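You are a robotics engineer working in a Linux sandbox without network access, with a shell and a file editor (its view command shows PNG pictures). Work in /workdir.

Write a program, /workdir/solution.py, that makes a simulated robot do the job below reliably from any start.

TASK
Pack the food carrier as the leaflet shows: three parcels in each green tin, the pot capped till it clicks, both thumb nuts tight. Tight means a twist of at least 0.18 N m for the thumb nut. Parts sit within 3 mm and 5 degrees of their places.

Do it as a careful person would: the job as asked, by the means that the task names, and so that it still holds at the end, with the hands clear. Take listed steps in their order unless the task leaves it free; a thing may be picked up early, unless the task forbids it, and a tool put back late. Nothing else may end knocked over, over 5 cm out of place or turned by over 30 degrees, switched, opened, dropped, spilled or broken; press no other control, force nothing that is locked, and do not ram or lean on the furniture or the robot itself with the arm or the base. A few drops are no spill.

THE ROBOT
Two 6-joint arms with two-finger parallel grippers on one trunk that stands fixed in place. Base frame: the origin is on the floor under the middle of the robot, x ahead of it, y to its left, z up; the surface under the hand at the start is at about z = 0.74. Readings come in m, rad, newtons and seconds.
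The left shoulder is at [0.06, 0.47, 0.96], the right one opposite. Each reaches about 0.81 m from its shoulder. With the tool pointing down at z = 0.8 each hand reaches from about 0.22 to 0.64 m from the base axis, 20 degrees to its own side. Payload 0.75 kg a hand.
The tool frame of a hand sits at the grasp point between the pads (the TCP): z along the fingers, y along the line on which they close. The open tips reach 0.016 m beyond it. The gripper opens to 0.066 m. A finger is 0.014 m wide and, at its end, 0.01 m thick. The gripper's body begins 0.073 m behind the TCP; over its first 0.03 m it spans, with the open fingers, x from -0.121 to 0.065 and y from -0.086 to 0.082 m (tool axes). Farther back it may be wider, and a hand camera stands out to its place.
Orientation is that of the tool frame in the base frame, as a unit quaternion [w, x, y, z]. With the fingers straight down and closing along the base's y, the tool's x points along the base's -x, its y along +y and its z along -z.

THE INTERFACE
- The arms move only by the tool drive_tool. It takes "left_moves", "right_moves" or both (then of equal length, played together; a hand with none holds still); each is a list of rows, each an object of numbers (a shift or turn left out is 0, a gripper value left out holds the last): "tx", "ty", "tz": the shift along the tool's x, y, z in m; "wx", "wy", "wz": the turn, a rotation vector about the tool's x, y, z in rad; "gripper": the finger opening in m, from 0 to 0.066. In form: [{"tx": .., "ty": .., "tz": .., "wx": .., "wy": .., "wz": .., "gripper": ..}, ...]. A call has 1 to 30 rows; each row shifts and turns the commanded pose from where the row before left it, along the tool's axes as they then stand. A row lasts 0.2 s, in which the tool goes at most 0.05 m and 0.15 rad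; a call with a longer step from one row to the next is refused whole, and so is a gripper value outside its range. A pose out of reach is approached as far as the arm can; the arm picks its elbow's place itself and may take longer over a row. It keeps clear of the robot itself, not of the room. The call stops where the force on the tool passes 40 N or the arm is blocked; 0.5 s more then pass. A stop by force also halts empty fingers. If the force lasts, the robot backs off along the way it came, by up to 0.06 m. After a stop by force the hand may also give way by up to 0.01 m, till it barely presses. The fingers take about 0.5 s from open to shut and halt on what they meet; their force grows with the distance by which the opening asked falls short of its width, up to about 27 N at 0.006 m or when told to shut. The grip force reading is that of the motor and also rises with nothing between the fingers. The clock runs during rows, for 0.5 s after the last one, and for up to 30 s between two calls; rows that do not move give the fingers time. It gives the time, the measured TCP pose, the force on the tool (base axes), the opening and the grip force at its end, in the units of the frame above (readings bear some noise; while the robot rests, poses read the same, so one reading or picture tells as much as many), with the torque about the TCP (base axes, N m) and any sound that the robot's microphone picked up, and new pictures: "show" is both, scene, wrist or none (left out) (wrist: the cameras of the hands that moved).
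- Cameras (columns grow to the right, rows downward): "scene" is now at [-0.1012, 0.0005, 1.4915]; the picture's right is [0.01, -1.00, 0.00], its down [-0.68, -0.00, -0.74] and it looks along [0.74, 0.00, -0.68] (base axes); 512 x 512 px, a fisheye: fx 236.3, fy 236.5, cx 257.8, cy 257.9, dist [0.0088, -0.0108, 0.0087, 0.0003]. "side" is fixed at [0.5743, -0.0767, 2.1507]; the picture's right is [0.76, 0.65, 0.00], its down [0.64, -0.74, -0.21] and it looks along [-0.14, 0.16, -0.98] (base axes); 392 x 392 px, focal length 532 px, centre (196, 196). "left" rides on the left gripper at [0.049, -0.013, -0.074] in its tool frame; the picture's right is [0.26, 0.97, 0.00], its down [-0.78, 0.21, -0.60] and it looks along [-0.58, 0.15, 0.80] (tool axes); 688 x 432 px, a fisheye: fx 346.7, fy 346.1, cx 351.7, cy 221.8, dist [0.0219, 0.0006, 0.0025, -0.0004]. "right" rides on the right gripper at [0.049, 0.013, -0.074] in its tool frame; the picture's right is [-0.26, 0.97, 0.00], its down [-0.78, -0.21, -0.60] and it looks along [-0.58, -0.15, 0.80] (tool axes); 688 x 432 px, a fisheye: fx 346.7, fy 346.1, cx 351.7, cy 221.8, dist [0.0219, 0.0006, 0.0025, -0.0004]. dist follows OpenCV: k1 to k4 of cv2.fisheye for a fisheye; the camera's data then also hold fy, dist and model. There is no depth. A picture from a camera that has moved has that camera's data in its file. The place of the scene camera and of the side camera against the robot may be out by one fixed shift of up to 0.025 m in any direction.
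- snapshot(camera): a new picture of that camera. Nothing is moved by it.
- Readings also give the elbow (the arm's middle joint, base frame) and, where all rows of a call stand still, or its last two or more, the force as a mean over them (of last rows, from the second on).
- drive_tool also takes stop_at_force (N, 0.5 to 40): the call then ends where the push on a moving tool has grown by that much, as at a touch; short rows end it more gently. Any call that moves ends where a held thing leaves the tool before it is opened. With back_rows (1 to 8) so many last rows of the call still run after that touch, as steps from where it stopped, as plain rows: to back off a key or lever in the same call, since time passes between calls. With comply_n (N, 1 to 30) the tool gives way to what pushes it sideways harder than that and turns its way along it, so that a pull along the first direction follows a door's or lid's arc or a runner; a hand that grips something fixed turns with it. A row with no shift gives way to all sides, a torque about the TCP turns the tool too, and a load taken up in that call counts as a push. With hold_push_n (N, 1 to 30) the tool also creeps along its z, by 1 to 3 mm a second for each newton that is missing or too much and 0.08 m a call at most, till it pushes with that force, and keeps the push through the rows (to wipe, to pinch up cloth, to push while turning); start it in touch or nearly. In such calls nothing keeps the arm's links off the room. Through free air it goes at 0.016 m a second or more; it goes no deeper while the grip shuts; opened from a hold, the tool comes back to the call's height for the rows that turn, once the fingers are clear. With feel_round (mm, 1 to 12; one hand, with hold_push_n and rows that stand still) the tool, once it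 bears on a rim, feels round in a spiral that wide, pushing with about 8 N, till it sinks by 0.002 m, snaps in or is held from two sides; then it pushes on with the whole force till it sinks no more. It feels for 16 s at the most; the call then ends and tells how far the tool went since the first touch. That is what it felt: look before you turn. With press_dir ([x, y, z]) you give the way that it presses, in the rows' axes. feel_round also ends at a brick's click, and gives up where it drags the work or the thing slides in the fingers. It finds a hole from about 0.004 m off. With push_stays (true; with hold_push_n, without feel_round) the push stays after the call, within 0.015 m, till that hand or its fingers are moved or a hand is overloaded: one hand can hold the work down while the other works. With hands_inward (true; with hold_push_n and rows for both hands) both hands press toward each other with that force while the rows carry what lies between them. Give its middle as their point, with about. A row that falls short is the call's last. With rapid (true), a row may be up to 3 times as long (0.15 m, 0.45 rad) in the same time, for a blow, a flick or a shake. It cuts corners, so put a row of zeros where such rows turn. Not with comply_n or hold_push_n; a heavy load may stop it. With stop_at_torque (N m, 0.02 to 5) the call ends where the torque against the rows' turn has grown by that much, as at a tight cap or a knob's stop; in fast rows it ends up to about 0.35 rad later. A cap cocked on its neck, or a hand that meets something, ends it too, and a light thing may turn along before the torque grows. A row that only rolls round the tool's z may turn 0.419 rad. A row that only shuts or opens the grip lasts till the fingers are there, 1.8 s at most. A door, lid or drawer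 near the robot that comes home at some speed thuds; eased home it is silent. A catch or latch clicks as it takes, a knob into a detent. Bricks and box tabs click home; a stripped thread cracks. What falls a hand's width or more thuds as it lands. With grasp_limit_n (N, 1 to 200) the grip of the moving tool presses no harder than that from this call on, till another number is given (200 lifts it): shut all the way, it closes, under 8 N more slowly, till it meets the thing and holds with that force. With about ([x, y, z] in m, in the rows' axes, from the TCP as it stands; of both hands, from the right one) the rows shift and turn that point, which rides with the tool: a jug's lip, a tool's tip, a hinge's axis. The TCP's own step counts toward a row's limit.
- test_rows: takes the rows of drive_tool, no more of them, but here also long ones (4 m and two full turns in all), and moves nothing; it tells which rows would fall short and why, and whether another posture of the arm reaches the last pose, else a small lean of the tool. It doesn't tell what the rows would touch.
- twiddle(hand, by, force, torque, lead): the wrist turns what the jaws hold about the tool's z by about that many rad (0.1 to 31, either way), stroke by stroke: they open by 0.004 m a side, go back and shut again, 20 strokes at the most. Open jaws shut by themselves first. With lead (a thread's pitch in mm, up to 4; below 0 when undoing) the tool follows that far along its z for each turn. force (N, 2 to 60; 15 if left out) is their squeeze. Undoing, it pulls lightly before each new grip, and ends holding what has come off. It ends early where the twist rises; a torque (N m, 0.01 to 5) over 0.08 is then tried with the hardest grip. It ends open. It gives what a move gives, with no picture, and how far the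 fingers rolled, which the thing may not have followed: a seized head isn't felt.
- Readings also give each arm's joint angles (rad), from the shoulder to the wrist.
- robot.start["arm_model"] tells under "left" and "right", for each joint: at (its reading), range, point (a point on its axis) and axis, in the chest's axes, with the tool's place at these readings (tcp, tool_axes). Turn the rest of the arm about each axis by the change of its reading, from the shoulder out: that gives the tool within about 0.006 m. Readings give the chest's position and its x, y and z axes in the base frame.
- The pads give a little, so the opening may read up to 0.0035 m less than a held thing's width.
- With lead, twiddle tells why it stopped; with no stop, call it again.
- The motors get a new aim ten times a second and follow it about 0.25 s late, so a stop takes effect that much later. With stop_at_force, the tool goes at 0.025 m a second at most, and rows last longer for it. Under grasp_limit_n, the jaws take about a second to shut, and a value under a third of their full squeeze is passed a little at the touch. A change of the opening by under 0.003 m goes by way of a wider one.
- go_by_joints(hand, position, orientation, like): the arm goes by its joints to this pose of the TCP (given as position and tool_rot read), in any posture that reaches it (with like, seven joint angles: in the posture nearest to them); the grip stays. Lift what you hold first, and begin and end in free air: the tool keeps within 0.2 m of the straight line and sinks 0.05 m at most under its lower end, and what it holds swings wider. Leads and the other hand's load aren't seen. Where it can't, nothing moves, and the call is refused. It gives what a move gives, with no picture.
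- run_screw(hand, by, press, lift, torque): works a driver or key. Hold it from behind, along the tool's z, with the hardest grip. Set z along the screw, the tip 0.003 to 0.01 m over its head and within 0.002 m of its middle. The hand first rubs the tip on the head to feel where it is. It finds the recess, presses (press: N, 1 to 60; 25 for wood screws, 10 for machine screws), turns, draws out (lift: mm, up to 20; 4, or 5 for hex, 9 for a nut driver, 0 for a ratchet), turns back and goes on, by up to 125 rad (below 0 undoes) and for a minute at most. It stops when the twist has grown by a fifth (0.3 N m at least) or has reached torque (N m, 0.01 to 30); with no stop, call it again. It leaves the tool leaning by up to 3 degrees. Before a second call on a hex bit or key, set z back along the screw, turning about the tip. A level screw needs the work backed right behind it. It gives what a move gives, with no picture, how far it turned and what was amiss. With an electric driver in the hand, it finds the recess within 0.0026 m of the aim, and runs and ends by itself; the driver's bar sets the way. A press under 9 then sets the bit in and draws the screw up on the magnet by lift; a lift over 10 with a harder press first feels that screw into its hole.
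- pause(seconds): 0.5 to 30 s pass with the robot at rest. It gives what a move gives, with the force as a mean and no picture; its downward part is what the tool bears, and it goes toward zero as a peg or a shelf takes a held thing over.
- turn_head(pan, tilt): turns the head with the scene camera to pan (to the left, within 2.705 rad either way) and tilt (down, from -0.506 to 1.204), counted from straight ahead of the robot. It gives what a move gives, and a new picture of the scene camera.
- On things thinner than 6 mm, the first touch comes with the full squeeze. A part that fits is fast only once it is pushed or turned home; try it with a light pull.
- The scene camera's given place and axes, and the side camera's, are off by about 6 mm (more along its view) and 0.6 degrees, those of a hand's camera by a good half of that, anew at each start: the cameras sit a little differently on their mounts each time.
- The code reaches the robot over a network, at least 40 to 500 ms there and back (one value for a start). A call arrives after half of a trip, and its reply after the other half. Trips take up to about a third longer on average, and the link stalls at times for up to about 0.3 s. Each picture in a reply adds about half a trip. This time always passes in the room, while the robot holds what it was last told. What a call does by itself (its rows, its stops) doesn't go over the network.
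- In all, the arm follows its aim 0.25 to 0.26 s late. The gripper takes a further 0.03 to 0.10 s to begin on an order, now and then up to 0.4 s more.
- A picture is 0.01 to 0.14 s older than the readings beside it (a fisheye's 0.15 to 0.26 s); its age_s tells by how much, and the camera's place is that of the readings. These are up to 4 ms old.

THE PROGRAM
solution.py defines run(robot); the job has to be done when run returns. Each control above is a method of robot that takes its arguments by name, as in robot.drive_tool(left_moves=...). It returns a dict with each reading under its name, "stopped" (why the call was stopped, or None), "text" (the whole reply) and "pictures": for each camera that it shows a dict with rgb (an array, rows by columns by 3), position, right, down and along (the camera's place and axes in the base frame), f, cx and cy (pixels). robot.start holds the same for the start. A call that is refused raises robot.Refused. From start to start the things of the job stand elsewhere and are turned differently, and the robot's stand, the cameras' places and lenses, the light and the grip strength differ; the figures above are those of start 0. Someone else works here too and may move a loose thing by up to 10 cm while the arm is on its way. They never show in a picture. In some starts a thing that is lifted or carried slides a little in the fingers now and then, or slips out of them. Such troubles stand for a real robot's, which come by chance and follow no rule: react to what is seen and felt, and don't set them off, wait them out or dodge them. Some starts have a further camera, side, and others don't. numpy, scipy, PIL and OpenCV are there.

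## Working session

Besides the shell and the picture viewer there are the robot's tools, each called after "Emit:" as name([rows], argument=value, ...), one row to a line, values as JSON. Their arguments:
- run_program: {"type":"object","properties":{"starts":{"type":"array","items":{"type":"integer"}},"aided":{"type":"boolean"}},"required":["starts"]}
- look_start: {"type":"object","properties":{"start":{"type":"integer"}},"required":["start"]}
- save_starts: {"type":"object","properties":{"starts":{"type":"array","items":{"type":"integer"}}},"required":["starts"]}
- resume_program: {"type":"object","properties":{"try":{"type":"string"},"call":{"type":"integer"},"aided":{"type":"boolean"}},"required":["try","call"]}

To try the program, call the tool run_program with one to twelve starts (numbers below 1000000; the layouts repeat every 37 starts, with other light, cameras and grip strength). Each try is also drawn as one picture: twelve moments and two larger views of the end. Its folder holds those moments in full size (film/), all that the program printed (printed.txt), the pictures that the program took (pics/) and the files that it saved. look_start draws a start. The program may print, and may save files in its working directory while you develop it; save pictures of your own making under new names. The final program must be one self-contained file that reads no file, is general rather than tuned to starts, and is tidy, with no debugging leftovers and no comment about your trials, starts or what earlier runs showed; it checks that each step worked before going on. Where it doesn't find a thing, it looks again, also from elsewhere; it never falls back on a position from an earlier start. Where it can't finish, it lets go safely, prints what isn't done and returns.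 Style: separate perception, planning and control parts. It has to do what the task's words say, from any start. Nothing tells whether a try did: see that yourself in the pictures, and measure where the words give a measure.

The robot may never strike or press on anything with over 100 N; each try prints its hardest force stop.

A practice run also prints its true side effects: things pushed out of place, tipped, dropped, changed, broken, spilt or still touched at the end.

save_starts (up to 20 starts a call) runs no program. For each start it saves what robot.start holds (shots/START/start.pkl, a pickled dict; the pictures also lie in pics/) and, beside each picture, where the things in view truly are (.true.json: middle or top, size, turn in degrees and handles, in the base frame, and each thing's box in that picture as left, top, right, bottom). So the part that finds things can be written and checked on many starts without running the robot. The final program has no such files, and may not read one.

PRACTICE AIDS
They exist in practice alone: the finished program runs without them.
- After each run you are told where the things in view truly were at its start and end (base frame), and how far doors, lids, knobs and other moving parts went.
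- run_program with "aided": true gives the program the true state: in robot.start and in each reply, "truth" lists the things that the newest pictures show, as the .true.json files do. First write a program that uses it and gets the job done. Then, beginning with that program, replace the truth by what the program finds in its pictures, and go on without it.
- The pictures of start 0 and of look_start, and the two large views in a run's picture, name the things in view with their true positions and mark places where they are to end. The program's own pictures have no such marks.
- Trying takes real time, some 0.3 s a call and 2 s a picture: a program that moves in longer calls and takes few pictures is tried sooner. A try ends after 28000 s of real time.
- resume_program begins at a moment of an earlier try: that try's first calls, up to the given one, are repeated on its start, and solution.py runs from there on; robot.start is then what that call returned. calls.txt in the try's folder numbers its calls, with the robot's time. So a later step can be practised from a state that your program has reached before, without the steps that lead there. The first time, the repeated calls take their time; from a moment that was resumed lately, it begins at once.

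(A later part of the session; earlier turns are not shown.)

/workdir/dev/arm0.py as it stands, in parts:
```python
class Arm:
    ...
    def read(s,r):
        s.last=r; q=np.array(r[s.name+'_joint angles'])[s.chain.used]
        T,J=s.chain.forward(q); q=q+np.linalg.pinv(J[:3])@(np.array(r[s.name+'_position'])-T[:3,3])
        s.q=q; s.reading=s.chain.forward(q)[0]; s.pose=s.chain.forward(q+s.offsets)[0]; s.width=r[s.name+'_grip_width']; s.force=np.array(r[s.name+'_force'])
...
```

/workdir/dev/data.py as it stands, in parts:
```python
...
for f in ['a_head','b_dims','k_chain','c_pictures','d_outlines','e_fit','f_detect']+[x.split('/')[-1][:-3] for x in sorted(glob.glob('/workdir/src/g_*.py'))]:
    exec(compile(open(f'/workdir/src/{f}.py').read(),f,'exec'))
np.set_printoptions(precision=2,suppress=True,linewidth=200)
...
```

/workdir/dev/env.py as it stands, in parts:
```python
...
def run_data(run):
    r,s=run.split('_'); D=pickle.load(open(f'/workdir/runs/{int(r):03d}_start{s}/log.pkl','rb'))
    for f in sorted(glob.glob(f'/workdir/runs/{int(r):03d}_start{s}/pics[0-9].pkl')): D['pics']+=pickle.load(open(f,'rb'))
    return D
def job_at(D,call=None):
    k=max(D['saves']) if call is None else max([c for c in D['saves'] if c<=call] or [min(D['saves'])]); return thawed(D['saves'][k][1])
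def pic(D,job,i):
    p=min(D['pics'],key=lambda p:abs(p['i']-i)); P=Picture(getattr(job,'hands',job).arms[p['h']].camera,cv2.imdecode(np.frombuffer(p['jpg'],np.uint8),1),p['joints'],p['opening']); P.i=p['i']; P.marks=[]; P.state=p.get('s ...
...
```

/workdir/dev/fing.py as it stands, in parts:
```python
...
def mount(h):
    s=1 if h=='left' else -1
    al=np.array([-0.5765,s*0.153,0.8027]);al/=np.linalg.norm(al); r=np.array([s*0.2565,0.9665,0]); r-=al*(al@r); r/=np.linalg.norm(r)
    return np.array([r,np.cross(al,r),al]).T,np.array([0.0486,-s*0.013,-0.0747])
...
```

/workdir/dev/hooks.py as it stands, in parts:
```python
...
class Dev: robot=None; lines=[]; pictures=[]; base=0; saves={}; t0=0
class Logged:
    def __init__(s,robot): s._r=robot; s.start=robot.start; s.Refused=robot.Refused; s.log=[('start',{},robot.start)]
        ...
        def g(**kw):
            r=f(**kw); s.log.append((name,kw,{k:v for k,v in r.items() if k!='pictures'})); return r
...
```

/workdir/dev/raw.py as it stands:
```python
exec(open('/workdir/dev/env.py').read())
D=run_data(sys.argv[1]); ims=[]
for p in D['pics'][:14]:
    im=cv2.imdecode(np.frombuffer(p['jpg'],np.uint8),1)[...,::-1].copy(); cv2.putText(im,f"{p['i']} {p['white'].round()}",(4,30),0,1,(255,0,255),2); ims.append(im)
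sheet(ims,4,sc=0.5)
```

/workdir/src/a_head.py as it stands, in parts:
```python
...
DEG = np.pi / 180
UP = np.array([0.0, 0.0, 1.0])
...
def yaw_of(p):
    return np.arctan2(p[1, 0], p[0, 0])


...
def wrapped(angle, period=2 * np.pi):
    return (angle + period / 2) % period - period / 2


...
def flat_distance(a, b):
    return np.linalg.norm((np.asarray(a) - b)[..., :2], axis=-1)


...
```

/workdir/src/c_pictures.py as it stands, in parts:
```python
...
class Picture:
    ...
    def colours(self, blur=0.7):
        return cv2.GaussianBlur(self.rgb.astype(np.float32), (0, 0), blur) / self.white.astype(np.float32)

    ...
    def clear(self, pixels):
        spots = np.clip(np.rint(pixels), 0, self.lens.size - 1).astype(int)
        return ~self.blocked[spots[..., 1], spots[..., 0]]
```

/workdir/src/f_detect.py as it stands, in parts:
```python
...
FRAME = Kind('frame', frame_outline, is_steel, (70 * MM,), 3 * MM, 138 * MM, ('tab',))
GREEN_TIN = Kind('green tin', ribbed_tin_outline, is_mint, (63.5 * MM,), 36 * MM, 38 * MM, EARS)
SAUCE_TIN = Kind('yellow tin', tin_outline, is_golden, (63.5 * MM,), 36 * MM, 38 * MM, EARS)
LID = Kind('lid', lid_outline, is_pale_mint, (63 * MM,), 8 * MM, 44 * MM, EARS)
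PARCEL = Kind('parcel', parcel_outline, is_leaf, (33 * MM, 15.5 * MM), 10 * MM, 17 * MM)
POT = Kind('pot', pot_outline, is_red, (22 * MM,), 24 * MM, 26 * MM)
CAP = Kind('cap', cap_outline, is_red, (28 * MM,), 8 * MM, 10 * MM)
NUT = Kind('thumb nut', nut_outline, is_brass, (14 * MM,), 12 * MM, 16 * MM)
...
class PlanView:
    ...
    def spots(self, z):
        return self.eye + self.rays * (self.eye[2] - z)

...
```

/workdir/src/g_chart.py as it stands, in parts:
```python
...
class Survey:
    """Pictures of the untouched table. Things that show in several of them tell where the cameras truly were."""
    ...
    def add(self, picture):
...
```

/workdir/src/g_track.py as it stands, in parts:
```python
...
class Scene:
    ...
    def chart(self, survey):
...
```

```bash
cd /workdir && cat > ed.py <<'E'
def sub(f,a,b):
    f=f if '/' in f else f'/workdir/src/{f}.py'
    s=open(f).read(); assert s.count(a)==1,(f,a,s.count(a)); open(f,'w').write(s.replace(a,b))
E
python3 - <<'E'
from ed import sub
sub('c_pictures','''        """The exposure comes from this picture, the colour cast from all of this camera's."""''','''        """The commonest colour where the table should be. The exposure comes from this picture, the cast from the camera's first ones."""''')
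sub('c_pictures',"""        likely = (spots[:, 0] > 0.2) & (spots[:, 0] < 0.7) & (np.abs(spots[:, 1]) < 0.6)
        likely &= (colours.min(1) > 55) & (colours.max(1) < 1.45 * colours.min(1))
""","""        likely = (spots[:, 0] > 0.2) & (spots[:, 0] < 0.7) & (np.abs(spots[:, 1]) < 0.6) & (colours.mean(1) > 60)
""")
sub('c_pictures',"""            for _ in range(4):
                off = logs - mode
                closeness = np.exp(-off.var(1) / 0.03 ** 2 - (off.mean(1) / 0.25) ** 2)
                mode = closeness @ logs / closeness.sum()
            known.append(np.exp(mode))
            usual = np.median(known, 0)
            return usual * np.clip(np.exp(mode).mean() / usual.mean(), 0.75, 1.3)
        return np.median(known, 0) if known else np.full(3, 128.0)
""","""            for width in (0.08, 0.05, 0.03, 0.03):
                off = logs - mode
                closeness = np.exp(-off.var(1) / width ** 2 - (off.mean(1) / 0.25) ** 2) + 1e-12
                mode = closeness @ logs / closeness.sum()
            known.append(np.exp(mode))
            usual = np.median(known[:7], 0)
            return usual * np.clip(known[-1].mean() / usual.mean(), 0.75, 1.3)
        return np.median(known[:7], 0) if known else np.full(3, 128.0)
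""")
E
cat > dev/resurvey.py <<'E'
# runs the survey's perception again on saved pictures
exec(open('/workdir/dev/env.py').read())
names={'carrier frame':FRAME,'ribbed tin':GREEN_TIN,'sauce tin':SAUCE_TIN,'carrier lid':LID,'steamed leaf parcel':PARCEL,'chilli paste pot':POT,'pot cap':CAP,'thumb nut':NUT}
def resurvey(run,verbose=False):
    D=run_data(run); job=job_at(D,0); arms=job.hands.arms
    for a in arms.values():
        c=a.camera; c.table_colours=[]; c.mount.pose=c.mount.expected; c.chain.offsets.angles*=0; c.chain.base.pose=c.chain.base.expected
    sv=Survey([a.camera for a in arms.values()]); job.scene.__init__()
    for p in D['pics'][:14]:
        sv.add(pic(D,job,p['i']))
        if verbose: print(p['i'],[(g[0].thing.kind.name[:3],len(g)) for g in sv.groups],[a.chain.offsets.angles/DEG for a in arms.values()])
    Dev.lines.clear(); job.scene.chart(sv); sc=job.scene
    T={(t['name'],tuple(t['centre'])):t for n,k,r in D['log'][:47] for t in r.get('truth') or []}.values()
    errs=[];miss=[]
    for t in T:
        if t['name'] in names:
            c=[th for th in sc.loose if th.kind is names[t['name']] and flat_distance(th.position,np.array(t['centre']))<0.025]
            if c: errs.append((c[0].position+UP*c[0].kind.height/2-t['centre'])*1e3)
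            else: miss.append((t['name'][-6:],t['centre'][:2]))
    errs=np.array(errs); m=errs.mean(0); tr=[t for t in T if t['name']=='parcel tray']
    te=(sc.ground.tray[:2,3]-tr[0]['centre'][:2])*1e3-m[:2] if tr else '?'
    print(run,'mean',m,'max dev',np.abs(errs-m).max(0),'tray',te,'%.0f'%wrapped(yaw_of(sc.ground.tray)/DEG-tr[0]['yaw'],180) if tr else '',sc.ground.scores,'minvotes',sorted((t.votes,t.kind.name[:3]) for t in sc.loose)[:2],'extra',len(sc.loose)-len(errs),'MISSED' if miss else '',miss or '',flush=True)
    return job,sv,T
if __file__.endswith('resurvey.py'):
    for run in sys.argv[1:]: resurvey(run)
E
export OMP_NUM_THREADS=1 OPENBLAS_NUM_THREADS=1; python3 dev/resurvey.py 27_122 27_201; python3 dev/raw.py 27_201
```

```text
27_122 mean [ 4.7 -6.6 -0.2] max dev [5.3 2.2 0.3] tray [-1.7  1.6] -3 [0.68, 0.71] minvotes [(2, 'gre'), (4, 'gre')] extra 0  
27_201 mean [ 9.1  3.9 -0.2] max dev [1.3 1.2 0.3] tray [-62.1   6.1] 6 [0.64, 0.58] minvotes [(2, 'fra'), (2, 'par')] extra 9 MISSED [('parcel', [0.306, -0.011]), ('parcel', [0.45, -0.261]), ('parcel', [0.265, -0.092]), ('parcel', [0.593, -0.263]), ('parcel', [0.356, -0.111]), ('te pot', [0.287, -0.216]), ('er lid', [0.486, -0.025]), ('ot cap', [0.369, -0.239]), ('mb nut', [0.51, -0.204]), ('mb nut', [0.298, -0.335])]
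```

View /workdir/v/a.png

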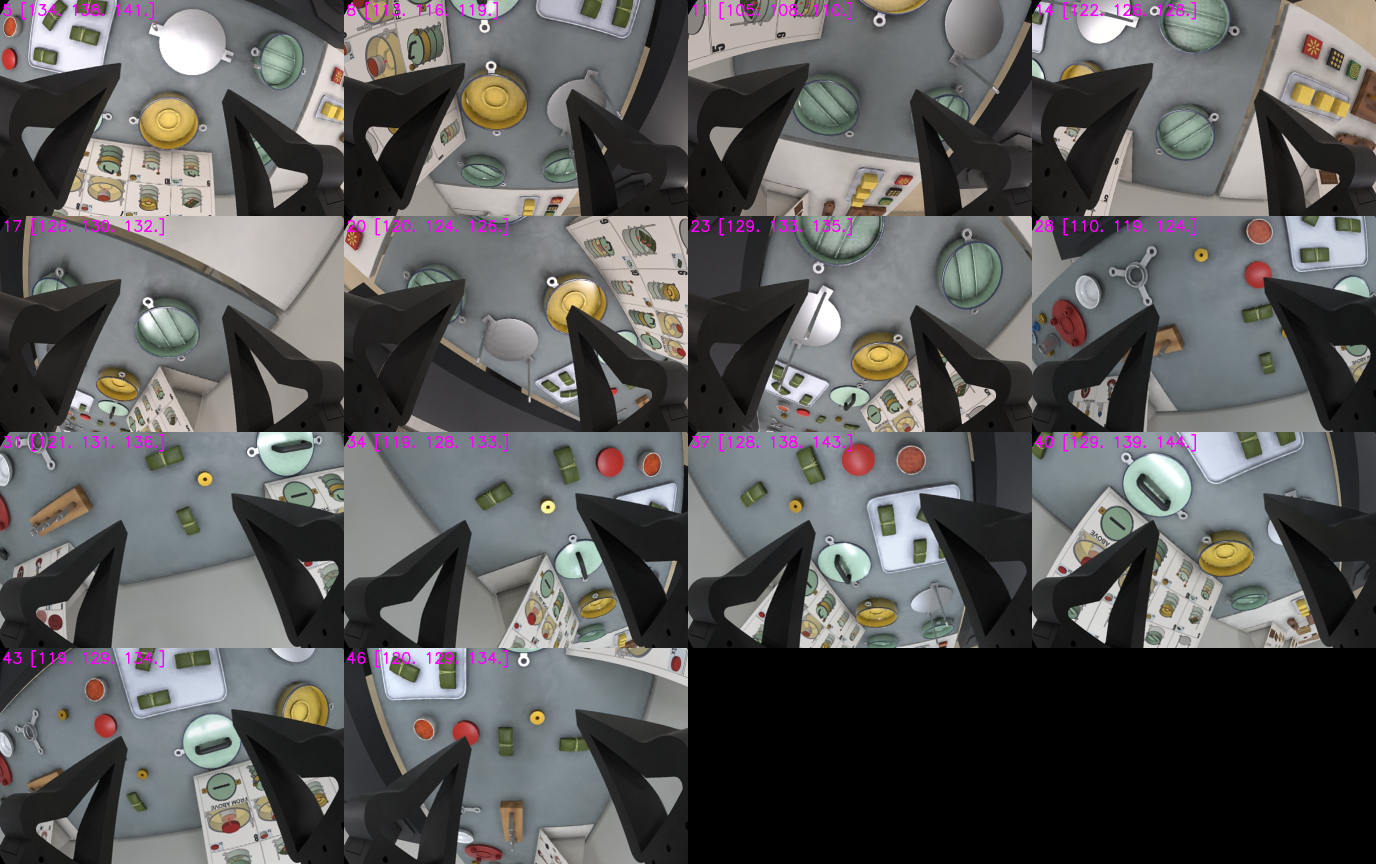

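```bash
cd /workdir && ls && wc -l src/* && cat bx.sh && cat dev/resurvey.py && cat src/g_chart.py
```

```text
bx.sh
dev
ed.py
mk.py
mont.py
nf.py
pics
pv.py
rs.py
runs
shots
sm.py
solution.py
src
src_v23
start0
stats.py
v
   108 src/a_head.py
    60 src/b_dims.py
   138 src/c_pictures.py
   150 src/d_outlines.py
   190 src/e_fit.py
   135 src/f_detect.py
   110 src/g_chart.py
    82 src/g_ground.py
   149 src/g_track.py
    77 src/k_chain.py
   199 src/l_plan.py
   197 src/l_room.py
   154 src/m_arm.py
   311 src/n_handle.py
    96 src/n_handle2.py
   274 src/n_job.py
  2430 total
#!/bin/bash
cd /workdir; cat src/a_head.py src/b_dims.py src/k_chain.py src/c_pictures.py src/d_outlines.py src/e_fit.py src/f_detect.py src/g_*.py $(ls src/l_*.py src/m_*.py src/n_*.py 2>/dev/null) dev/hooks.py "$@" > solution.py; python3 -c "import ast;ast.parse(open('/workdir/solution.py').read())"
# runs the survey's perception again on saved pictures
exec(open('/workdir/dev/env.py').read())
names={'carrier frame':FRAME,'ribbed tin':GREEN_TIN,'sauce tin':SAUCE_TIN,'carrier lid':LID,'steamed leaf parcel':PARCEL,'chilli paste pot':POT,'pot cap':CAP,'thumb nut':NUT}
def resurvey(run,verbose=False):
    D=run_data(run); job=job_at(D,0); arms=job.hands.arms
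    for a in arms.values():
        c=a.camera; c.table_colours=[]; c.mount.pose=c.mount.expected; c.chain.offsets.angles*=0; c.chain.base.pose=c.chain.base.expected
    sv=Survey([a.camera for a in arms.values()]); job.scene.__init__()
    for p in D['pics'][:14]:
        sv.add(pic(D,job,p['i']))
        if verbose: print(p['i'],[(g[0].thing.kind.name[:3],len(g)) for g in sv.groups],[a.chain.offsets.angles/DEG for a in arms.values()])
    Dev.lines.clear(); job.scene.chart(sv); sc=job.scene
    T={(t['name'],tuple(t['centre'])):t for n,k,r in D['log'][:47] for t in r.get('truth') or []}.values()
    errs=[];miss=[]
    for t in T:
        if t['name'] in names:
            c=[th for th in sc.loose if th.kind is names[t['name']] and flat_distance(th.position,np.array(t['centre']))<0.025]
            if c: errs.append((c[0].position+UP*c[0].kind.height/2-t['centre'])*1e3)
            else: miss.append((t['name'][-6:],t['centre'][:2]))
    errs=np.array(errs); m=errs.mean(0); tr=[t for t in T if t['name']=='parcel tray']
    te=(sc.ground.tray[:2,3]-tr[0]['centre'][:2])*1e3-m[:2] if tr else '?'
    print(run,'mean',m,'max dev',np.abs(errs-m).max(0),'tray',te,'%.0f'%wrapped(yaw_of(sc.ground.tray)/DEG-tr[0]['yaw'],180) if tr else '',sc.ground.scores,'minvotes',sorted((t.votes,t.kind.name[:3]) for t in sc.loose)[:2],'extra',len(sc.loose)-len(errs),'MISSED' if miss else '',miss or '',flush=True)
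    return job,sv,T
if __file__.endswith('resurvey.py'):
    for run in sys.argv[1:]: resurvey(run)


# ======================================================================================
# Perception: the survey, which calibrates the arms and lists the parts
# ======================================================================================

def middle_of(sighting):
    return sighting.picture.on_plane(sighting.middle, TABLE_Z + sighting.thing.kind.level)


def attach(members):
    """Makes these sightings show one and the same thing, which lies where they see it."""
    first = members[0].thing
    thing = Thing(first.kind, upright(*np.mean([middle_of(m) for m in members], 0)[:2], TABLE_Z, yaw_of(first.pose)), first.kind.spread)
    for member in members:
        if abs(wrapped(yaw_of(member.thing.pose) - yaw_of(thing.pose))) > np.pi / 2:
            member.points = member.points * (-1, -1, 1)
        member.thing = thing


def best_pairing(sightings, groups):
    """Pairs new sightings with known things, by the small shift and turn of the picture that pairs the most."""
    if not sightings or not groups:
        return {}
    new, known = np.array([middle_of(s) for s in sightings]), np.array([group[0].thing.position for group in groups])
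    alike = np.array([[s.thing.kind is group[0].thing.kind for group in groups] for s in sightings])
    best, pairs = 0.0, {}
    for i, j in zip(*np.nonzero(alike & (flat_distance(new[:, None], known) < 70 * MM))):
        for yaw in np.arange(-9, 10, 3) * DEG:
            moved = (new - new[i]) @ turn(UP * yaw).T + known[j]
            gaps = np.where(alike, flat_distance(moved[:, None], known), 1.0) / (10 * MM + 0.06 * flat_distance(new, new[i]))[:, None]
            score = np.maximum(1 - gaps.min(1) ** 2, 0).sum() - flat_distance(new[i], known[j]) / (80 * MM) - abs(yaw)
            if score > best:
                best, pairs = score, {k: int(gaps[k].argmin()) for k in range(len(new)) if gaps[k].min() < 1}
    return pairs


class Survey:
    """Pictures of the untouched table. Things that show in several of them tell where the cameras truly were."""

    def __init__(self, cameras):
        self.cameras, self.pictures, self.fingers, self.groups = cameras, [], [], []

    def add(self, picture):
        self.pictures.append(picture)
        self.fingers.append(Sighting(picture))
        own = [sighting for sighting in self.fingers if sighting.picture.camera is picture.camera]
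        fit(own, [picture.camera.mount], (40, 30, 20, 10, 5, 3))
        sightings = detect(picture, KINDS, ROUGHLY_ON_TABLE)
        pairs = best_pairing(sightings, self.groups)
        for k, sighting in enumerate(sightings):
            if k in pairs:
                self.groups[pairs[k]].append(sighting)
            else:
                self.groups.append([sighting])
        self._calibrate((20, 6, 2))
        self._regroup(10 * MM)

    def _calibrate(self, tolerances):
        for group in self.groups:
            attach(group)
        shared = [group for group in self.groups if len(group) > 1 or group[0].thing.kind in ROUND_PARTS]
        sightings, free = sum(shared, []), [group[0].thing for group in shared] + self._arm_estimates()
        for tolerance in tolerances:
            adjust(sightings, free, tolerance)

    def _arm_estimates(self):
        return [estimate for camera in self.cameras for estimate in (camera.chain.offsets, camera.chain.base)]

    def _regroup(self, gate):
        groups = []
        for sighting in sum(self.groups, []):
            near = [group for group in groups if group[0].thing.kind is sighting.thing.kind
                    and flat_distance(middle_of(group[0]), middle_of(sighting)) < gate]
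            if near:
                near[0].append(sighting)
            else:
                groups.append([sighting])
        self.groups = groups
        for group in groups:
            attach(group)

    def settle(self):
        """Checks each find against all pictures, refines everything together and returns the things that hold."""
        self._calibrate((4, 2))
        judged = []
        for group in self.groups:
            thing = group[0].thing
            fit(group, [thing], (4, 3))
            sightings = [Sighting(picture, thing, ('rim',)) for picture in self.pictures if picture.looks_down_on(thing.position)]
            verdicts = [sighting.verdict() for sighting in sightings]
            judged.append((sum(verdicts), thing, [sighting for sighting, verdict in zip(sightings, verdicts) if verdict > 0]))
        things, sightings = [], []
        for votes, thing, showing in sorted(judged, key=lambda entry: -entry[0]):
            if votes > 1 and all(flat_distance(thing.position, other.position) > 0.8 * (min(thing.kind.half_size) + min(other.kind.half_size))
                                 for other in things):
                thing.votes = votes  #dev
                things.append(thing)
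                sightings += showing
        free = things + self._arm_estimates() + [camera.mount for camera in self.cameras] + [picture.wobble for picture in self.pictures]
        fit(sightings + self.fingers, free, (4, 3))
        for thing in things:
            if thing.kind.yaw_marks:
                pictures = [sighting.picture for sighting in sightings if sighting.thing is thing]
                find_yaw(thing, pictures)
                for sighting in sightings:
                    if sighting.thing is thing:
                        sighting.names = None
        fit(sightings + self.fingers, free, (4, 3))
        return things
```

```bash
cd /workdir && cat src/a_head.py src/b_dims.py src/k_chain.py; cat dev/env.py
```

```text
"""Packs the food carrier: tins, parcels, pot, cap, lid and thumb nuts, in the leaflet's order.

Poses are 4x4 matrices in the base frame; lengths are in m and angles in rad.
"""
import contextlib
import functools
import itertools
from dataclasses import dataclass

import cv2
import numpy as np
from scipy.signal import fftconvolve
from scipy.spatial.transform import Rotation

MM = 0.001
DEG = np.pi / 180
UP = np.array([0.0, 0.0, 1.0])


# ======================================================================================
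# Geometry
# ======================================================================================

def turn(rotvec):
    """Rotation matrix of a rotation vector."""
    return cv2.Rodrigues(np.asarray(rotvec, float))[0]


def rotvec_of(matrix):
    skew = np.array([matrix[2, 1] - matrix[1, 2], matrix[0, 2] - matrix[2, 0], matrix[1, 0] - matrix[0, 1]]) / 2
    cosine, sine = (np.trace(matrix[:3, :3]) - 1) / 2, np.linalg.norm(skew) + 1e-15
    return skew * np.arctan2(sine, cosine) / sine if cosine > 0 else Rotation.from_matrix(matrix[:3, :3]).as_rotvec()


def pose(position=(0, 0, 0), rotation=None):
    out = np.eye(4)
    out[:3, 3] = position
    if rotation is not None:
        out[:3, :3] = rotation
    return out


def upright(x, y, z, yaw=0.0):
    return pose((x, y, z), turn(UP * yaw))


def inverse(p):
    return pose(-p[:3, :3].T @ p[:3, 3], p[:3, :3].T)


def apply(p, points):
    return np.asarray(points, float) @ p[:3, :3].T + p[:3, 3]


def shifted(p, shift):
    return pose(p[:3, 3] + shift, p[:3, :3])


def raised(p, height):
    return shifted(p, UP * height)


def at_height(p, z):
    return raised(p, z - p[2, 3])


def nudged(p, step):
    """The pose shifted by step[:3] and turned about its own origin by step[3:], in the outer axes."""
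    return pose(p[:3, 3] + step[:3], turn(step[3:]) @ p[:3, :3])


def difference(a, b):
    """The step that nudges pose b onto pose a."""
    return np.r_[a[:3, 3] - b[:3, 3], rotvec_of(a[:3, :3] @ b[:3, :3].T)]


def yaw_of(p):
    return np.arctan2(p[1, 0], p[0, 0])


def tilt_of(p):
    return np.arccos(min(1.0, abs(p[2, 2])))


def wrapped(angle, period=2 * np.pi):
    return (angle + period / 2) % period - period / 2


def unit(v):
    return v / (np.linalg.norm(v, axis=-1, keepdims=True) + 1e-12)


def dot(a, b):
    return (a * b).sum(-1)


def flat_distance(a, b):
    return np.linalg.norm((np.asarray(a) - b)[..., :2], axis=-1)


def heading(angle):
    angle = np.asarray(angle, float)
    return np.stack([np.cos(angle), np.sin(angle), 0 * angle], -1)


def tool_down(position, yaw=0.0, pitch=0.0):
    """A tool pose with the fingers down; the hand's camera looks along the yaw, and a pitch swings the tips that way."""
    return pose(position, turn(UP * yaw) @ turn((0, -pitch, 0)) @ np.diag([-1.0, 1.0, -1.0]))


# ======================================================================================
# The parts. Each has its origin in the middle of its foot and its x along its length.
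# ======================================================================================

TABLE_Z = 0.74


@dataclass
class Size:
    bead_r: float = 65.07 * MM
    bead_z: float = 35.58 * MM
    bead_t: float = 1.49 * MM
    lid_bead_r: float = 65.41 * MM
    lid_bead_z: float = 3.10 * MM
    lid_bead_t: float = 0.93 * MM
    rod_x: float = 79.04 * MM
    ear_r: float = 9.44 * MM
    hole_r: float = 4.57 * MM
    ear_z: float = 29.32 * MM
    lid_ear_z: float = 2.78 * MM
    rib_y: float = 17.36 * MM
    rib_half: float = 1.83 * MM
    rib_z: float = 10.12 * MM
    plate_r: float = 69.64 * MM
    plate_z: float = 5.39 * MM
    tab_x: float = 91.65 * MM
    tab_y: float = 11.63 * MM
    rod_z: float = 137.80 * MM
    tip_r: float = 1.96 * MM
    lid_top_z: float = 12.00 * MM
    nut_r: float = 13.12 * MM
    nut_z: float = 13.66 * MM
    nut_foot: float = 2.92 * MM
    bore_r: float = 3.77 * MM
    cap_r: float = 27.33 * MM
    cap_z: float = 8.01 * MM
    cap_foot: float = -0.51 * MM
    pot_r: float = 24.49 * MM
    pot_z: float = 24.44 * MM
    mouth_r: float = 22.69 * MM
    handle_r: float = 5.73 * MM
    handle_z: float = 34.54 * MM
    parcel_x: float = 31.62 * MM
    parcel_y: float = 14.28 * MM
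    parcel_z: float = 14.99 * MM
    parcel_slope: float = 5.56 * MM
    parcel_round: float = 3.73 * MM


S = Size()
TRAY_HALF_SIZE, TRAY_FLOOR_Z, TRAY_RIM_Z = np.array([100 * MM, 92.5 * MM]), TABLE_Z + 4 * MM, TABLE_Z + 10 * MM
LEAFLET_HALF_WIDTH, LEAFLET_HEIGHT, LEAFLET_LEAN = 0.21, 0.265, 30 * DEG
PLATFORM_FRONT_X, PLATFORM_TOP_Z = 0.162, 0.85
RODS = np.array([(-S.rod_x, 0, 0), (S.rod_x, 0, 0)])
WIDEST_OPENING = 66 * MM
FIRST_TIER_Z, TIER_HEIGHT, TIN_FLOOR_Z, LANE_PITCH, CAP_SEAT_Z = 7 * MM, 38 * MM, 4.5 * MM, 35 * MM, 18.5 * MM
THREAD_PITCH, NUT_SEAT_Z, NUT_START_Z, OVER_LID_Z = 1 * MM, 126.5 * MM, 132.5 * MM, 133.5 * MM
ALL_THE_WAY = NUT_SEAT_Z - 5 * MM


# ======================================================================================
# The arms' kinematics
# ======================================================================================

class Estimate:
    """A pose that is fitted to pictures, with where it is expected and how far off that may be."""

    def __init__(self, expected, spread):
        self.pose = expected
        self.expect(expected, spread)

    def expect(self, expected, spread):
        self.expected, self.spread = expected, np.array(spread, float)

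    def error(self):
        return difference(self.pose, self.expected)

    def move(self, step):
        self.pose = nudged(self.pose, step)


class JointOffsets:
    """How far the joints truly stand from their readings."""

    def __init__(self):
        self.angles, self.spread = np.zeros(6), np.array([0.8, 0.4, 0.4, 2.5, 2.0, 3.0]) * DEG

    def error(self):
        return self.angles

    def move(self, step):
        self.angles = self.angles + step


class Chain:
    """One arm as the robot's own model has it, and how the true arm differs from that."""

    def __init__(self, model, chest):
        self.used = [j for j, axis in enumerate(model['axis']) if np.any(axis)]
        self.rest = np.array(model['at'])[self.used]
        self.limits = np.array(model['range'])[self.used]
        self.points = apply(chest, np.array(model['point'])[self.used])
        self.axes = unit(np.array(model['axis'])[self.used]) @ chest[:3, :3].T
        self.tool = chest @ pose(model['tcp'], Rotation.from_matrix(np.array(model['tool_axes']).T).as_matrix())
        self.shoulder = self.points[1]
        self.offsets = JointOffsets()
        self.base = Estimate(pose(self.shoulder), [6 * MM, 2.5 * MM, 3 * MM, 0.25 * DEG, 0.35 * DEG, 0.01 * DEG])

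    def forward(self, joints):
        """The tool's pose as the robot reads it, and its Jacobian."""
        rotation, shift = np.eye(3), np.zeros(3)
        points, axes = np.empty((6, 3)), np.empty((6, 3))
        for j, angle in enumerate(joints - self.rest):
            points[j], axes[j] = rotation @ self.points[j] + shift, rotation @ self.axes[j]
            rotation = rotation @ turn(self.axes[j] * angle)
            shift = points[j] - rotation @ self.points[j]
        tool = pose(shift, rotation) @ self.tool
        return tool, np.vstack([np.cross(axes, tool[:3, 3] - points).T, axes.T])

    def true_forward(self, joints):
        """Where the tool truly is at these readings, and its Jacobian."""
        tool, jacobian = self.forward(joints + self.offsets.angles)
        return self.base.pose @ shifted(tool, -self.shoulder), jacobian

    def solve(self, target, seed):
        """The readings near the seed at which the tool truly has this pose, or None."""
        joints = seed.copy()
        for _ in range(30):
            tool, jacobian = self.true_forward(joints)
            error = difference(target, tool)
            if np.abs(error).max() < 1e-6:
                return joints
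            step = np.linalg.solve(jacobian.T @ jacobian + 1e-7 * np.eye(6), jacobian.T @ error)
            joints = joints + step * min(1.0, 0.5 / np.abs(step).max())
        return None
# loads the whole program offline
import glob,sys
__name__='prog'
for f in ['src/a_head.py','src/b_dims.py','src/k_chain.py','src/c_pictures.py','src/d_outlines.py','src/e_fit.py','src/f_detect.py']+sorted(glob.glob('/workdir/src/g_*.py'))+sorted(glob.glob('/workdir/src/[lmn]_*.py'))+['dev/hooks.py']:
    import types; sys.modules.setdefault('prog',types.ModuleType('prog'))
    exec(compile(open(f if f[0]=='/' else '/workdir/'+f).read(),f,'exec'))
def run_data(run):
    r,s=run.split('_'); D=pickle.load(open(f'/workdir/runs/{int(r):03d}_start{s}/log.pkl','rb'))
    for f in sorted(glob.glob(f'/workdir/runs/{int(r):03d}_start{s}/pics[0-9].pkl')): D['pics']+=pickle.load(open(f,'rb'))
    return D
def job_at(D,call=None):
    k=max(D['saves']) if call is None else max([c for c in D['saves'] if c<=call] or [min(D['saves'])]); return thawed(D['saves'][k][1])
def pic(D,job,i):
    p=min(D['pics'],key=lambda p:abs(p['i']-i)); P=Picture(getattr(job,'hands',job).arms[p['h']].camera,cv2.imdecode(np.frombuffer(p['jpg'],np.uint8),1),p['joints'],p['opening']); P.i=p['i']; P.marks=[]; P.state=p.get('state'); return P
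def truth_at(D,i): return D['log'][i-D['base']][2].get('truth')
def sheet(ims,cols,name='a',sc=1):
    ims=list(ims); H=max(i.shape[0] for i in ims);W=max(i.shape[1] for i in ims)
    ims=[np.pad(i,((0,H-i.shape[0]),(0,W-i.shape[1]),(0,0))) for i in ims]
    while len(ims)%cols: ims.append(ims[0]*0)
    cv2.imwrite(f'/workdir/v/{name}.png',cv2.resize(np.vstack([np.hstack(ims[i:i+cols]) for i in range(0,len(ims),cols)]),None,fx=sc,fy=sc,interpolation=cv2.INTER_AREA))
def rect(P,placed,z,hx,hy,cell):
    x,y=np.mgrid[-hx:hx:cell,-hy:hy:cell]; c,_=P.sample(P.project(apply(placed,np.stack([x,y,0*x+z],-1)))); return np.clip(c*125,0,255).astype(np.uint8)[...,::-1].copy()
def shown(P,sc=1,crop=None):
    im=np.clip(P.rgb/P.white*125,0,255).astype(np.uint8)[...,::-1]; x0,y0,x1,y1=crop or (0,0,688,432); im=cv2.resize(np.ascontiguousarray(im[y0:y1,x0:x1]),None,fx=sc,fy=sc,interpolation=cv2.INTER_CUBIC if sc>1 else cv2.INTER_AREA)
    for uv,ok,vis in P.marks:
        for u,o,v in zip(uv,ok,vis):
            if np.abs(u).max()<3000: cv2.circle(im,tuple(int(z) for z in (u-(x0,y0)+.5)*sc*4-2),5,(0,255,0) if o else (0,0,255) if v else (255,120,0),-1,shift=2)
    cv2.putText(im,str(P.i),(4,14),0,.5,(255,0,255)); return im
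```

```bash
cd /workdir && cat src/n_handle.py
```

```text
# ======================================================================================
# Control: looking, picking up and putting down
# ======================================================================================

# Poses of the tool for the survey and for waiting: x, y, z, and yaw and pitch in degrees.
SURVEY_VIEWS = {
    'left': [(0.32, 0.15, 1.02, 0, -10), (0.42, 0.05, 0.97, 80, 0), (0.48, 0.30, 0.97, 90, 0), (0.34, 0.45, 1.02, 0, -15),
             (0.46, 0.62, 0.97, -80, 0), (0.46, 0.36, 1.0, -150, 0), (0.32, 0.40, 0.96, -80, 0)],
    'right': [(0.33, -0.30, 1.02, 0, -15), (0.48, -0.25, 0.97, 10, 0), (0.48, -0.25, 0.97, 90, 0), (0.32, -0.22, 0.97, 90, 0),
              (0.32, -0.03, 0.97, 75, 10), (0.32, -0.03, 1.02, 0, -10), (0.44, -0.10, 0.98, -70, 0)],
}
WAITING = {'left': (0.33, 0.5, 1.03, 0, 0), 'right': (0.3, -0.35, 1.03, 0, 0)}


def tool_at(x, y, z, yaw, pitch):
    return tool_down((x, y, z), yaw * DEG, pitch * DEG)


class Hands:
    """Both arms, of which one works while the other waits, and the thing that it holds."""

    def __init__(self, robot, scene):
        self.arms = {name: Arm(robot, name) for name in ('left', 'right')}
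        self.planner = Planner({name: arm.camera for name, arm in self.arms.items()})
        self.scene, self.arm = scene, self.arms['right']
        self.held, self.grip = None, None

    @property
    def reach(self):
        return self.planner.reaches[self.arm.name]

    def room(self, without=None, focus=None):
        return Room(self.scene.ground, [thing for thing in self.scene.things if thing is not without], focus)

    def free_spots(self, thing):
        """Where there is room to set a thing down."""
        radius = max(thing.kind.half_size) + 22 * MM * (thing.kind in ROUND_PARTS)
        spots = self.scene.ground.free_spots(radius + 8 * MM)
        return spots[self.room(thing).gaps(spots[:, None] + UP * 12 * MM + circle(radius, 0, 24)[0]) > 16 * MM]

    # ---- Moves

    def check(self):
        if self.held:
            self.held.pose = self.arm.pose @ inverse(self.grip)
            if self.arm.opening < HANDLING[self.held.kind].widths[0]:
                raise Trouble(f'the {self.held.kind.name} has slipped out of the fingers')
        if self.arm.stopped:
            raise Trouble(f'the {self.arm.name} arm {self.arm.stopped}')

    def move(self, *goals, **options):
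        self.arm.move(*goals, **options)
        self.check()

    def rise(self, height):
        self.arm.rebase()
        self.move(self.reach.drawn_in(raised(self.arm.pose, height)[None])[0], pace=0.5)

    def lower(self, goal, tolerance=1.5 * MM):
        """Goes slowly down to a pose, and makes up for what the arm misses of its height unless it has touched something."""
        self.move(goal, pace=0.25)
        for _ in range(3):
            excess = self.arm.pose[2, 3] - goal[2, 3]
            if -2 * tolerance < excess < tolerance or excess > 0 and self.arm.bearing > 12:
                break
            self.arm.rebase()
            self.move(*([raised(goal, 4 * MM)] if excess < 0 else []), goal, pace=0.1)
        if self.arm.pose[2, 3] - goal[2, 3] > 3.5 * MM:
            raise Trouble(f'something is in the way of the {self.arm.name} hand')

    def settle(self, goal, tolerance):
        """Brings the tool onto a pose that it is near. Each try comes slowly from above, so that the joints lag alike."""
        for _ in range(5):
            self.arm.rebase()
            error = difference(self.arm.pose, goal)
            if np.hypot(*error[:2]) + 0.03 * np.linalg.norm(error[3:]) < tolerance:
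                break
            self.move(raised(goal, 4 * MM), goal, pace=0.1)
        self.arm.rebase()

    def way_to(self, goal, opening=0.0, carried=None):
        """Legs to a pose that keep clear of all that is known and that the robot says it can follow, or None."""
        arm, (thing, grip) = self.arm, carried or (self.held, self.grip)
        body, room = hand_points(arm.name, round(max(arm.opening, opening), 3)), self.room(thing)
        if thing:
            body = np.vstack([body, apply(inverse(grip), foot_points(thing.kind))])
        for stops in ([arm.aimed, goal], [arm.aimed, tool_at(*WAITING[arm.name]), goal]):
            legs = [leg for start, end in zip(stops, stops[1:]) for leg in route(self.reach, room, body, start, end, self.held is not None)]
            if arm.reaches(*legs):
                return legs
        return None

    def travel(self, *choices, opening=None):
        """Goes to the first of these poses that there is a way to."""
        for goal in choices:
            legs = self.way_to(goal, opening or 0.0)
            if legs:
                self.arm.follow(*legs, opening=opening)
                self.check()
                return self.arm.rebase()
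        raise Trouble(f'the {self.arm.name} arm cannot go there')

    def park(self):
        self.travel(tool_at(*WAITING[self.arm.name]))

    def use(self, name):
        if self.arm.name != name:
            self.park()
            self.arm = self.arms[name]

    # ---- Looks

    def look_from(self, *choices):
        self.travel(*choices, opening=WIDEST_OPENING)
        return self.arm.look()

    def look_at(self, point, distance, yaw, aside=18 * DEG):
        return self.look_from(*self.planner.views(self.arm.name, self.room(), point, distance, yaw, aside))

    def survey(self):
        survey = Survey([arm.camera for arm in self.arms.values()])
        for name, views in SURVEY_VIEWS.items():
            self.use(name)
            for view in views:
                survey.add(self.look_from(tool_at(*view), raised(tool_at(*view), 20 * MM)))
                for arm in self.arms.values():
                    arm.rebase()
        self.scene.chart(survey)

    def search(self, kind, near):
        """Finds a thing: first round the point where it was last known, then all over the table."""
        names = sorted(self.arms, key=lambda name: flat_distance(self.arms[name].chain.shoulder, near) - 0.15 * (name == self.arm.name))
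        spot, outward = np.r_[near[:2], self.scene.level(kind, near)], self.planner.reaches[names[0]].outward(near)
        looks = [(names[0], self.planner.views(names[0], self.room(), spot, 0.3, outward + swing * DEG)) for swing in (0, 80, -80)]
        looks += [(name, [tool_at(*view)]) for name in names for view in SURVEY_VIEWS[name]]
        for name, views in looks:
            self.use(name)
            views = [view for view in views[:2] if self.way_to(view, WIDEST_OPENING)]
            thing = views and self.scene.discover(self.look_from(views[0]), kind, near)
            if thing:
                note_thing('found', thing)  #dev
                return thing
        raise Missing(f'no {kind.name} can be found')

    def find_again(self, thing):
        self.scene.loose.remove(thing)
        thing.pose = self.search(thing.kind, thing.position).pose
        self.scene.loose.append(thing)

    def inspect(self):
        """A picture of the carrier from above, by which its pose is brought up to date."""
        self.use('left')
        for swing, distance in ((0, 0.15), (0, 0.24), (60 * DEG, 0.24)):
            frame = self.scene.frame
            outward = self.reach.outward(frame.position)
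            yaw = outward + wrapped(yaw_of(frame.pose) + np.pi / 2 + swing - outward, np.pi)
            picture = self.look_at(frame.position + UP * S.rod_z, distance, yaw, 17 * DEG)
            if self.scene.follow_carrier(picture):
                note_thing('frame', frame)  #dev
                return picture
        raise Trouble('the carrier is not where it was')

    def confirm(self, thing, picture, spread, least=0.4):
        if not refit(picture, [thing], spread, least=least):
            raise Trouble(f'the {thing.kind.name} is not where it was')

    def measure_held(self):
        """Finds how the thing sits in the fingers. Returns the picture, with what the thing hides marked."""
        arm, thing = self.arm, self.held
        picture, thing.pose = arm.look(), arm.pose @ inverse(self.grip)
        if not refit_held(picture, thing, apply(arm.pose, (PAD_X, 0, FINGERTIP_Z - 4 * MM))):
            raise Trouble(f'the {thing.kind.name} has shifted in the fingers')
        self.grip = inverse(thing.pose) @ arm.pose
        note_thing('held', thing)  #dev
        outline = foot_points(thing.kind)
        picture.hide(apply(thing.pose, np.vstack([outline, outline + UP * thing.kind.level])))
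        return picture

    # ---- Gripping

    def pick_up(self, thing, grip):
        arm, way, large = self.arm, HANDLING[thing.kind], thing.kind in ROUND_PARTS
        tool, above = thing.pose @ grip, thing.kind.height - way.tips + 10 * MM
        if large:
            picture = self.look_at(thing.position + UP * thing.kind.level, 0.25, np.arctan2(-tool[0, 1], tool[1, 1]), 20 * DEG)
        else:
            picture = self.look_from(raised(tool, 60 * MM))
        self.confirm(thing, picture, spread_of(5, 0.3, 0.1, 5))
        note_thing('seen', thing)  #dev
        if large:
            self.travel(raised(thing.pose @ grip, above), opening=way.opening)
        else:
            self.move(raised(thing.pose @ grip, above), pace=0.6, opening=way.opening)
        self.confirm(thing, arm.look(), spread_of(2, 0.3, 0.1, 0.3 if large else 2), 0.15)
        note_thing('near', thing)  #dev
        self.settle(raised(thing.pose @ grip, above), 2 * MM)
        self.lower(thing.pose @ grip, min(0.7 * way.tips, 2 * MM))
        arm.grip(0.0, grasp_limit_n=way.force)
        if not way.widths[0] < arm.opening < way.widths[1]:
            raise Trouble(f'the fingers missed the {thing.kind.name}')
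        self.held, self.grip = thing, inverse(thing.pose) @ arm.pose
        self.move(raised(thing.pose @ grip, 35 * MM), pace=0.5)
        self.measure_held()

    def let_go(self, play=12 * MM):
        """Opens the fingers and draws them up. If they then prove to be wedged in something, they go back and try with less play."""
        self.check()
        arm, width, release = self.arm, self.arm.opening, self.arm.pose
        opening, self.held = min(width + play, WIDEST_OPENING), None
        arm.grip(opening)
        self.rise(45 * MM)
        if arm.opening < opening - 2 * MM:
            self.move(raised(release, 2 * MM), pace=0.25)
            arm.grip(width + 1 * MM)
            self.rise(45 * MM)

    def set_down(self, rest):
        thing = self.held
        self.travel(raised(rest @ self.grip, 20 * MM))
        with contextlib.suppress(Trouble):
            self.measure_held()
        tool = rest @ self.grip
        lowest = apply(tool, hand_points(self.arm.name, round(self.arm.opening, 3)))[:, 2].min()
        self.move(raised(tool, max(0.0, rest[2, 3] - lowest)), pace=0.25)
        self.let_go()
        thing.pose = upright(*thing.position[:2], rest[2, 3], yaw_of(thing.pose))

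    def choose(self, thing, transfers):
        """The first of these transfers whose poses the robot says that it reaches, or None."""
        for transfer in transfers:
            self.use(transfer.arm)
            if all(self.way_to(placed @ transfer.grip, carried=(thing, transfer.grip)) for placed in (thing.pose, transfer.goal)):
                return transfer
        return None

    def fetch(self, thing, placings):
        """Gets a thing into the left hand, in stages if need be. Returns the goal that suits the grip."""
        for _ in range(5):
            room = self.room(thing, thing.position)
            transfer = self.choose(thing, self.planner.transfers(thing, placings, room, self.free_spots(thing)))
            pull = (transfer is None or self.planner.is_far(thing)) and self.planner.pull(thing, room, self.scene.ground)
            if pull:
                note('pull', thing.kind.name, pull[0], pull[1] * 1e3, transfer and transfer.cost)  #dev
                self.pull(thing, *pull)
            elif transfer:
                note('plan', thing.kind.name, transfer.arm, 'relay' if transfer.is_relay else 'direct', transfer.cost, 'tilt', tilt_of(transfer.grip) / DEG, 'grip', transfer.grip[:3, 3] * 1e3, 'goal', transfer.goal[:3, 3] * 1e3)  #dev
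                self.pick_up(thing, transfer.grip)
                if not transfer.is_relay:
                    return transfer.goal
                self.set_down(transfer.goal)
            else:
                break
        raise Trouble(f'the {thing.kind.name} is out of reach')

    def come_free(self):
        """Ends with an empty hand in free air, whatever went wrong. A thing that is still held is set down."""
        arm, thing = self.arm, self.held
        arm.hold_still()
        if thing and arm.opening > HANDLING[thing.kind].widths[0]:
            self.rise(10 * MM)
            self.set_down(self.planner.resting_place(arm.name, thing, self.grip, self.room(thing), self.free_spots(thing)))
        else:
            self.held = None
            if arm.opening > 1 * MM and arm.squeeze > 5:
                arm.grip(min(arm.opening + 6 * MM, WIDEST_OPENING))
            self.rise(50 * MM)

    # ---- Work with shut fingertips

    def poise(self, thing, point):
        """Brings the shut fingertips just over a point on a thing. Returns the pose in which they would touch it."""
        tool = self.planner.touch(self.arm.name, point, self.room(thing, point))[1]
        self.travel(raised(tool, 30 * MM), opening=0.0)
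        self.move(raised(tool, 10 * MM), pace=0.4)
        self.settle(raised(tool, 10 * MM), 1.5 * MM)
        return tool

    def press(self, thing, point):
        """Presses ever harder on a point of a thing till it clicks."""
        arm, clicks, tool = self.arm, self.arm.clicks, self.poise(thing, point)
        for depth in np.array([4, 7, 10, 13]) * MM:
            arm.move(raised(tool, -depth), pace=0.15)
            if arm.clicks > clicks or arm.stopped:
                break
        self.move(raised(tool, 40 * MM), pace=0.4)

    def slide(self, thing, point, shift):
        """Bears lightly on a point of a thing and draws it along. The arm rises once it is under way, so it aims deeper then."""
        arm, tool = self.arm, raised(self.poise(thing, point), -3 * MM)
        self.move(tool, pace=0.15)
        start, share = arm.pose[:3, 3], min(1.0, 20 * MM / np.linalg.norm(shift))
        sunk = raised(tool, -0.25 * share * np.linalg.norm(shift))
        arm.follow([shifted(sunk, share * shift), shifted(sunk, shift)], pace=0.2)
        self.check()
        for _ in range(3):
            rest = (start + shift - arm.pose[:3, 3]) * (1, 1, 0)
            if 0.5 * MM < np.linalg.norm(rest) < 5 * MM:
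                arm.trim(rest)
        note_thing('slid', thing, (arm.pose[:3, 3] - start) * 1e3)  #dev
        thing.pose = shifted(thing.pose, shift)
        self.rise(40 * MM)

    def pull(self, thing, name, shift):
        """Slides a thing that is too far away to be gripped nearer."""
        self.use(name)
        self.confirm(thing, self.look_at(thing.position, 0.2, self.reach.outward(thing.position), 30 * DEG), spread_of(5, 0.3, 0.1, 5))
        note_thing('seen', thing)  #dev
        self.slide(thing, thing.position + UP * thing.kind.height, shift)
        self.find_again(thing)
```

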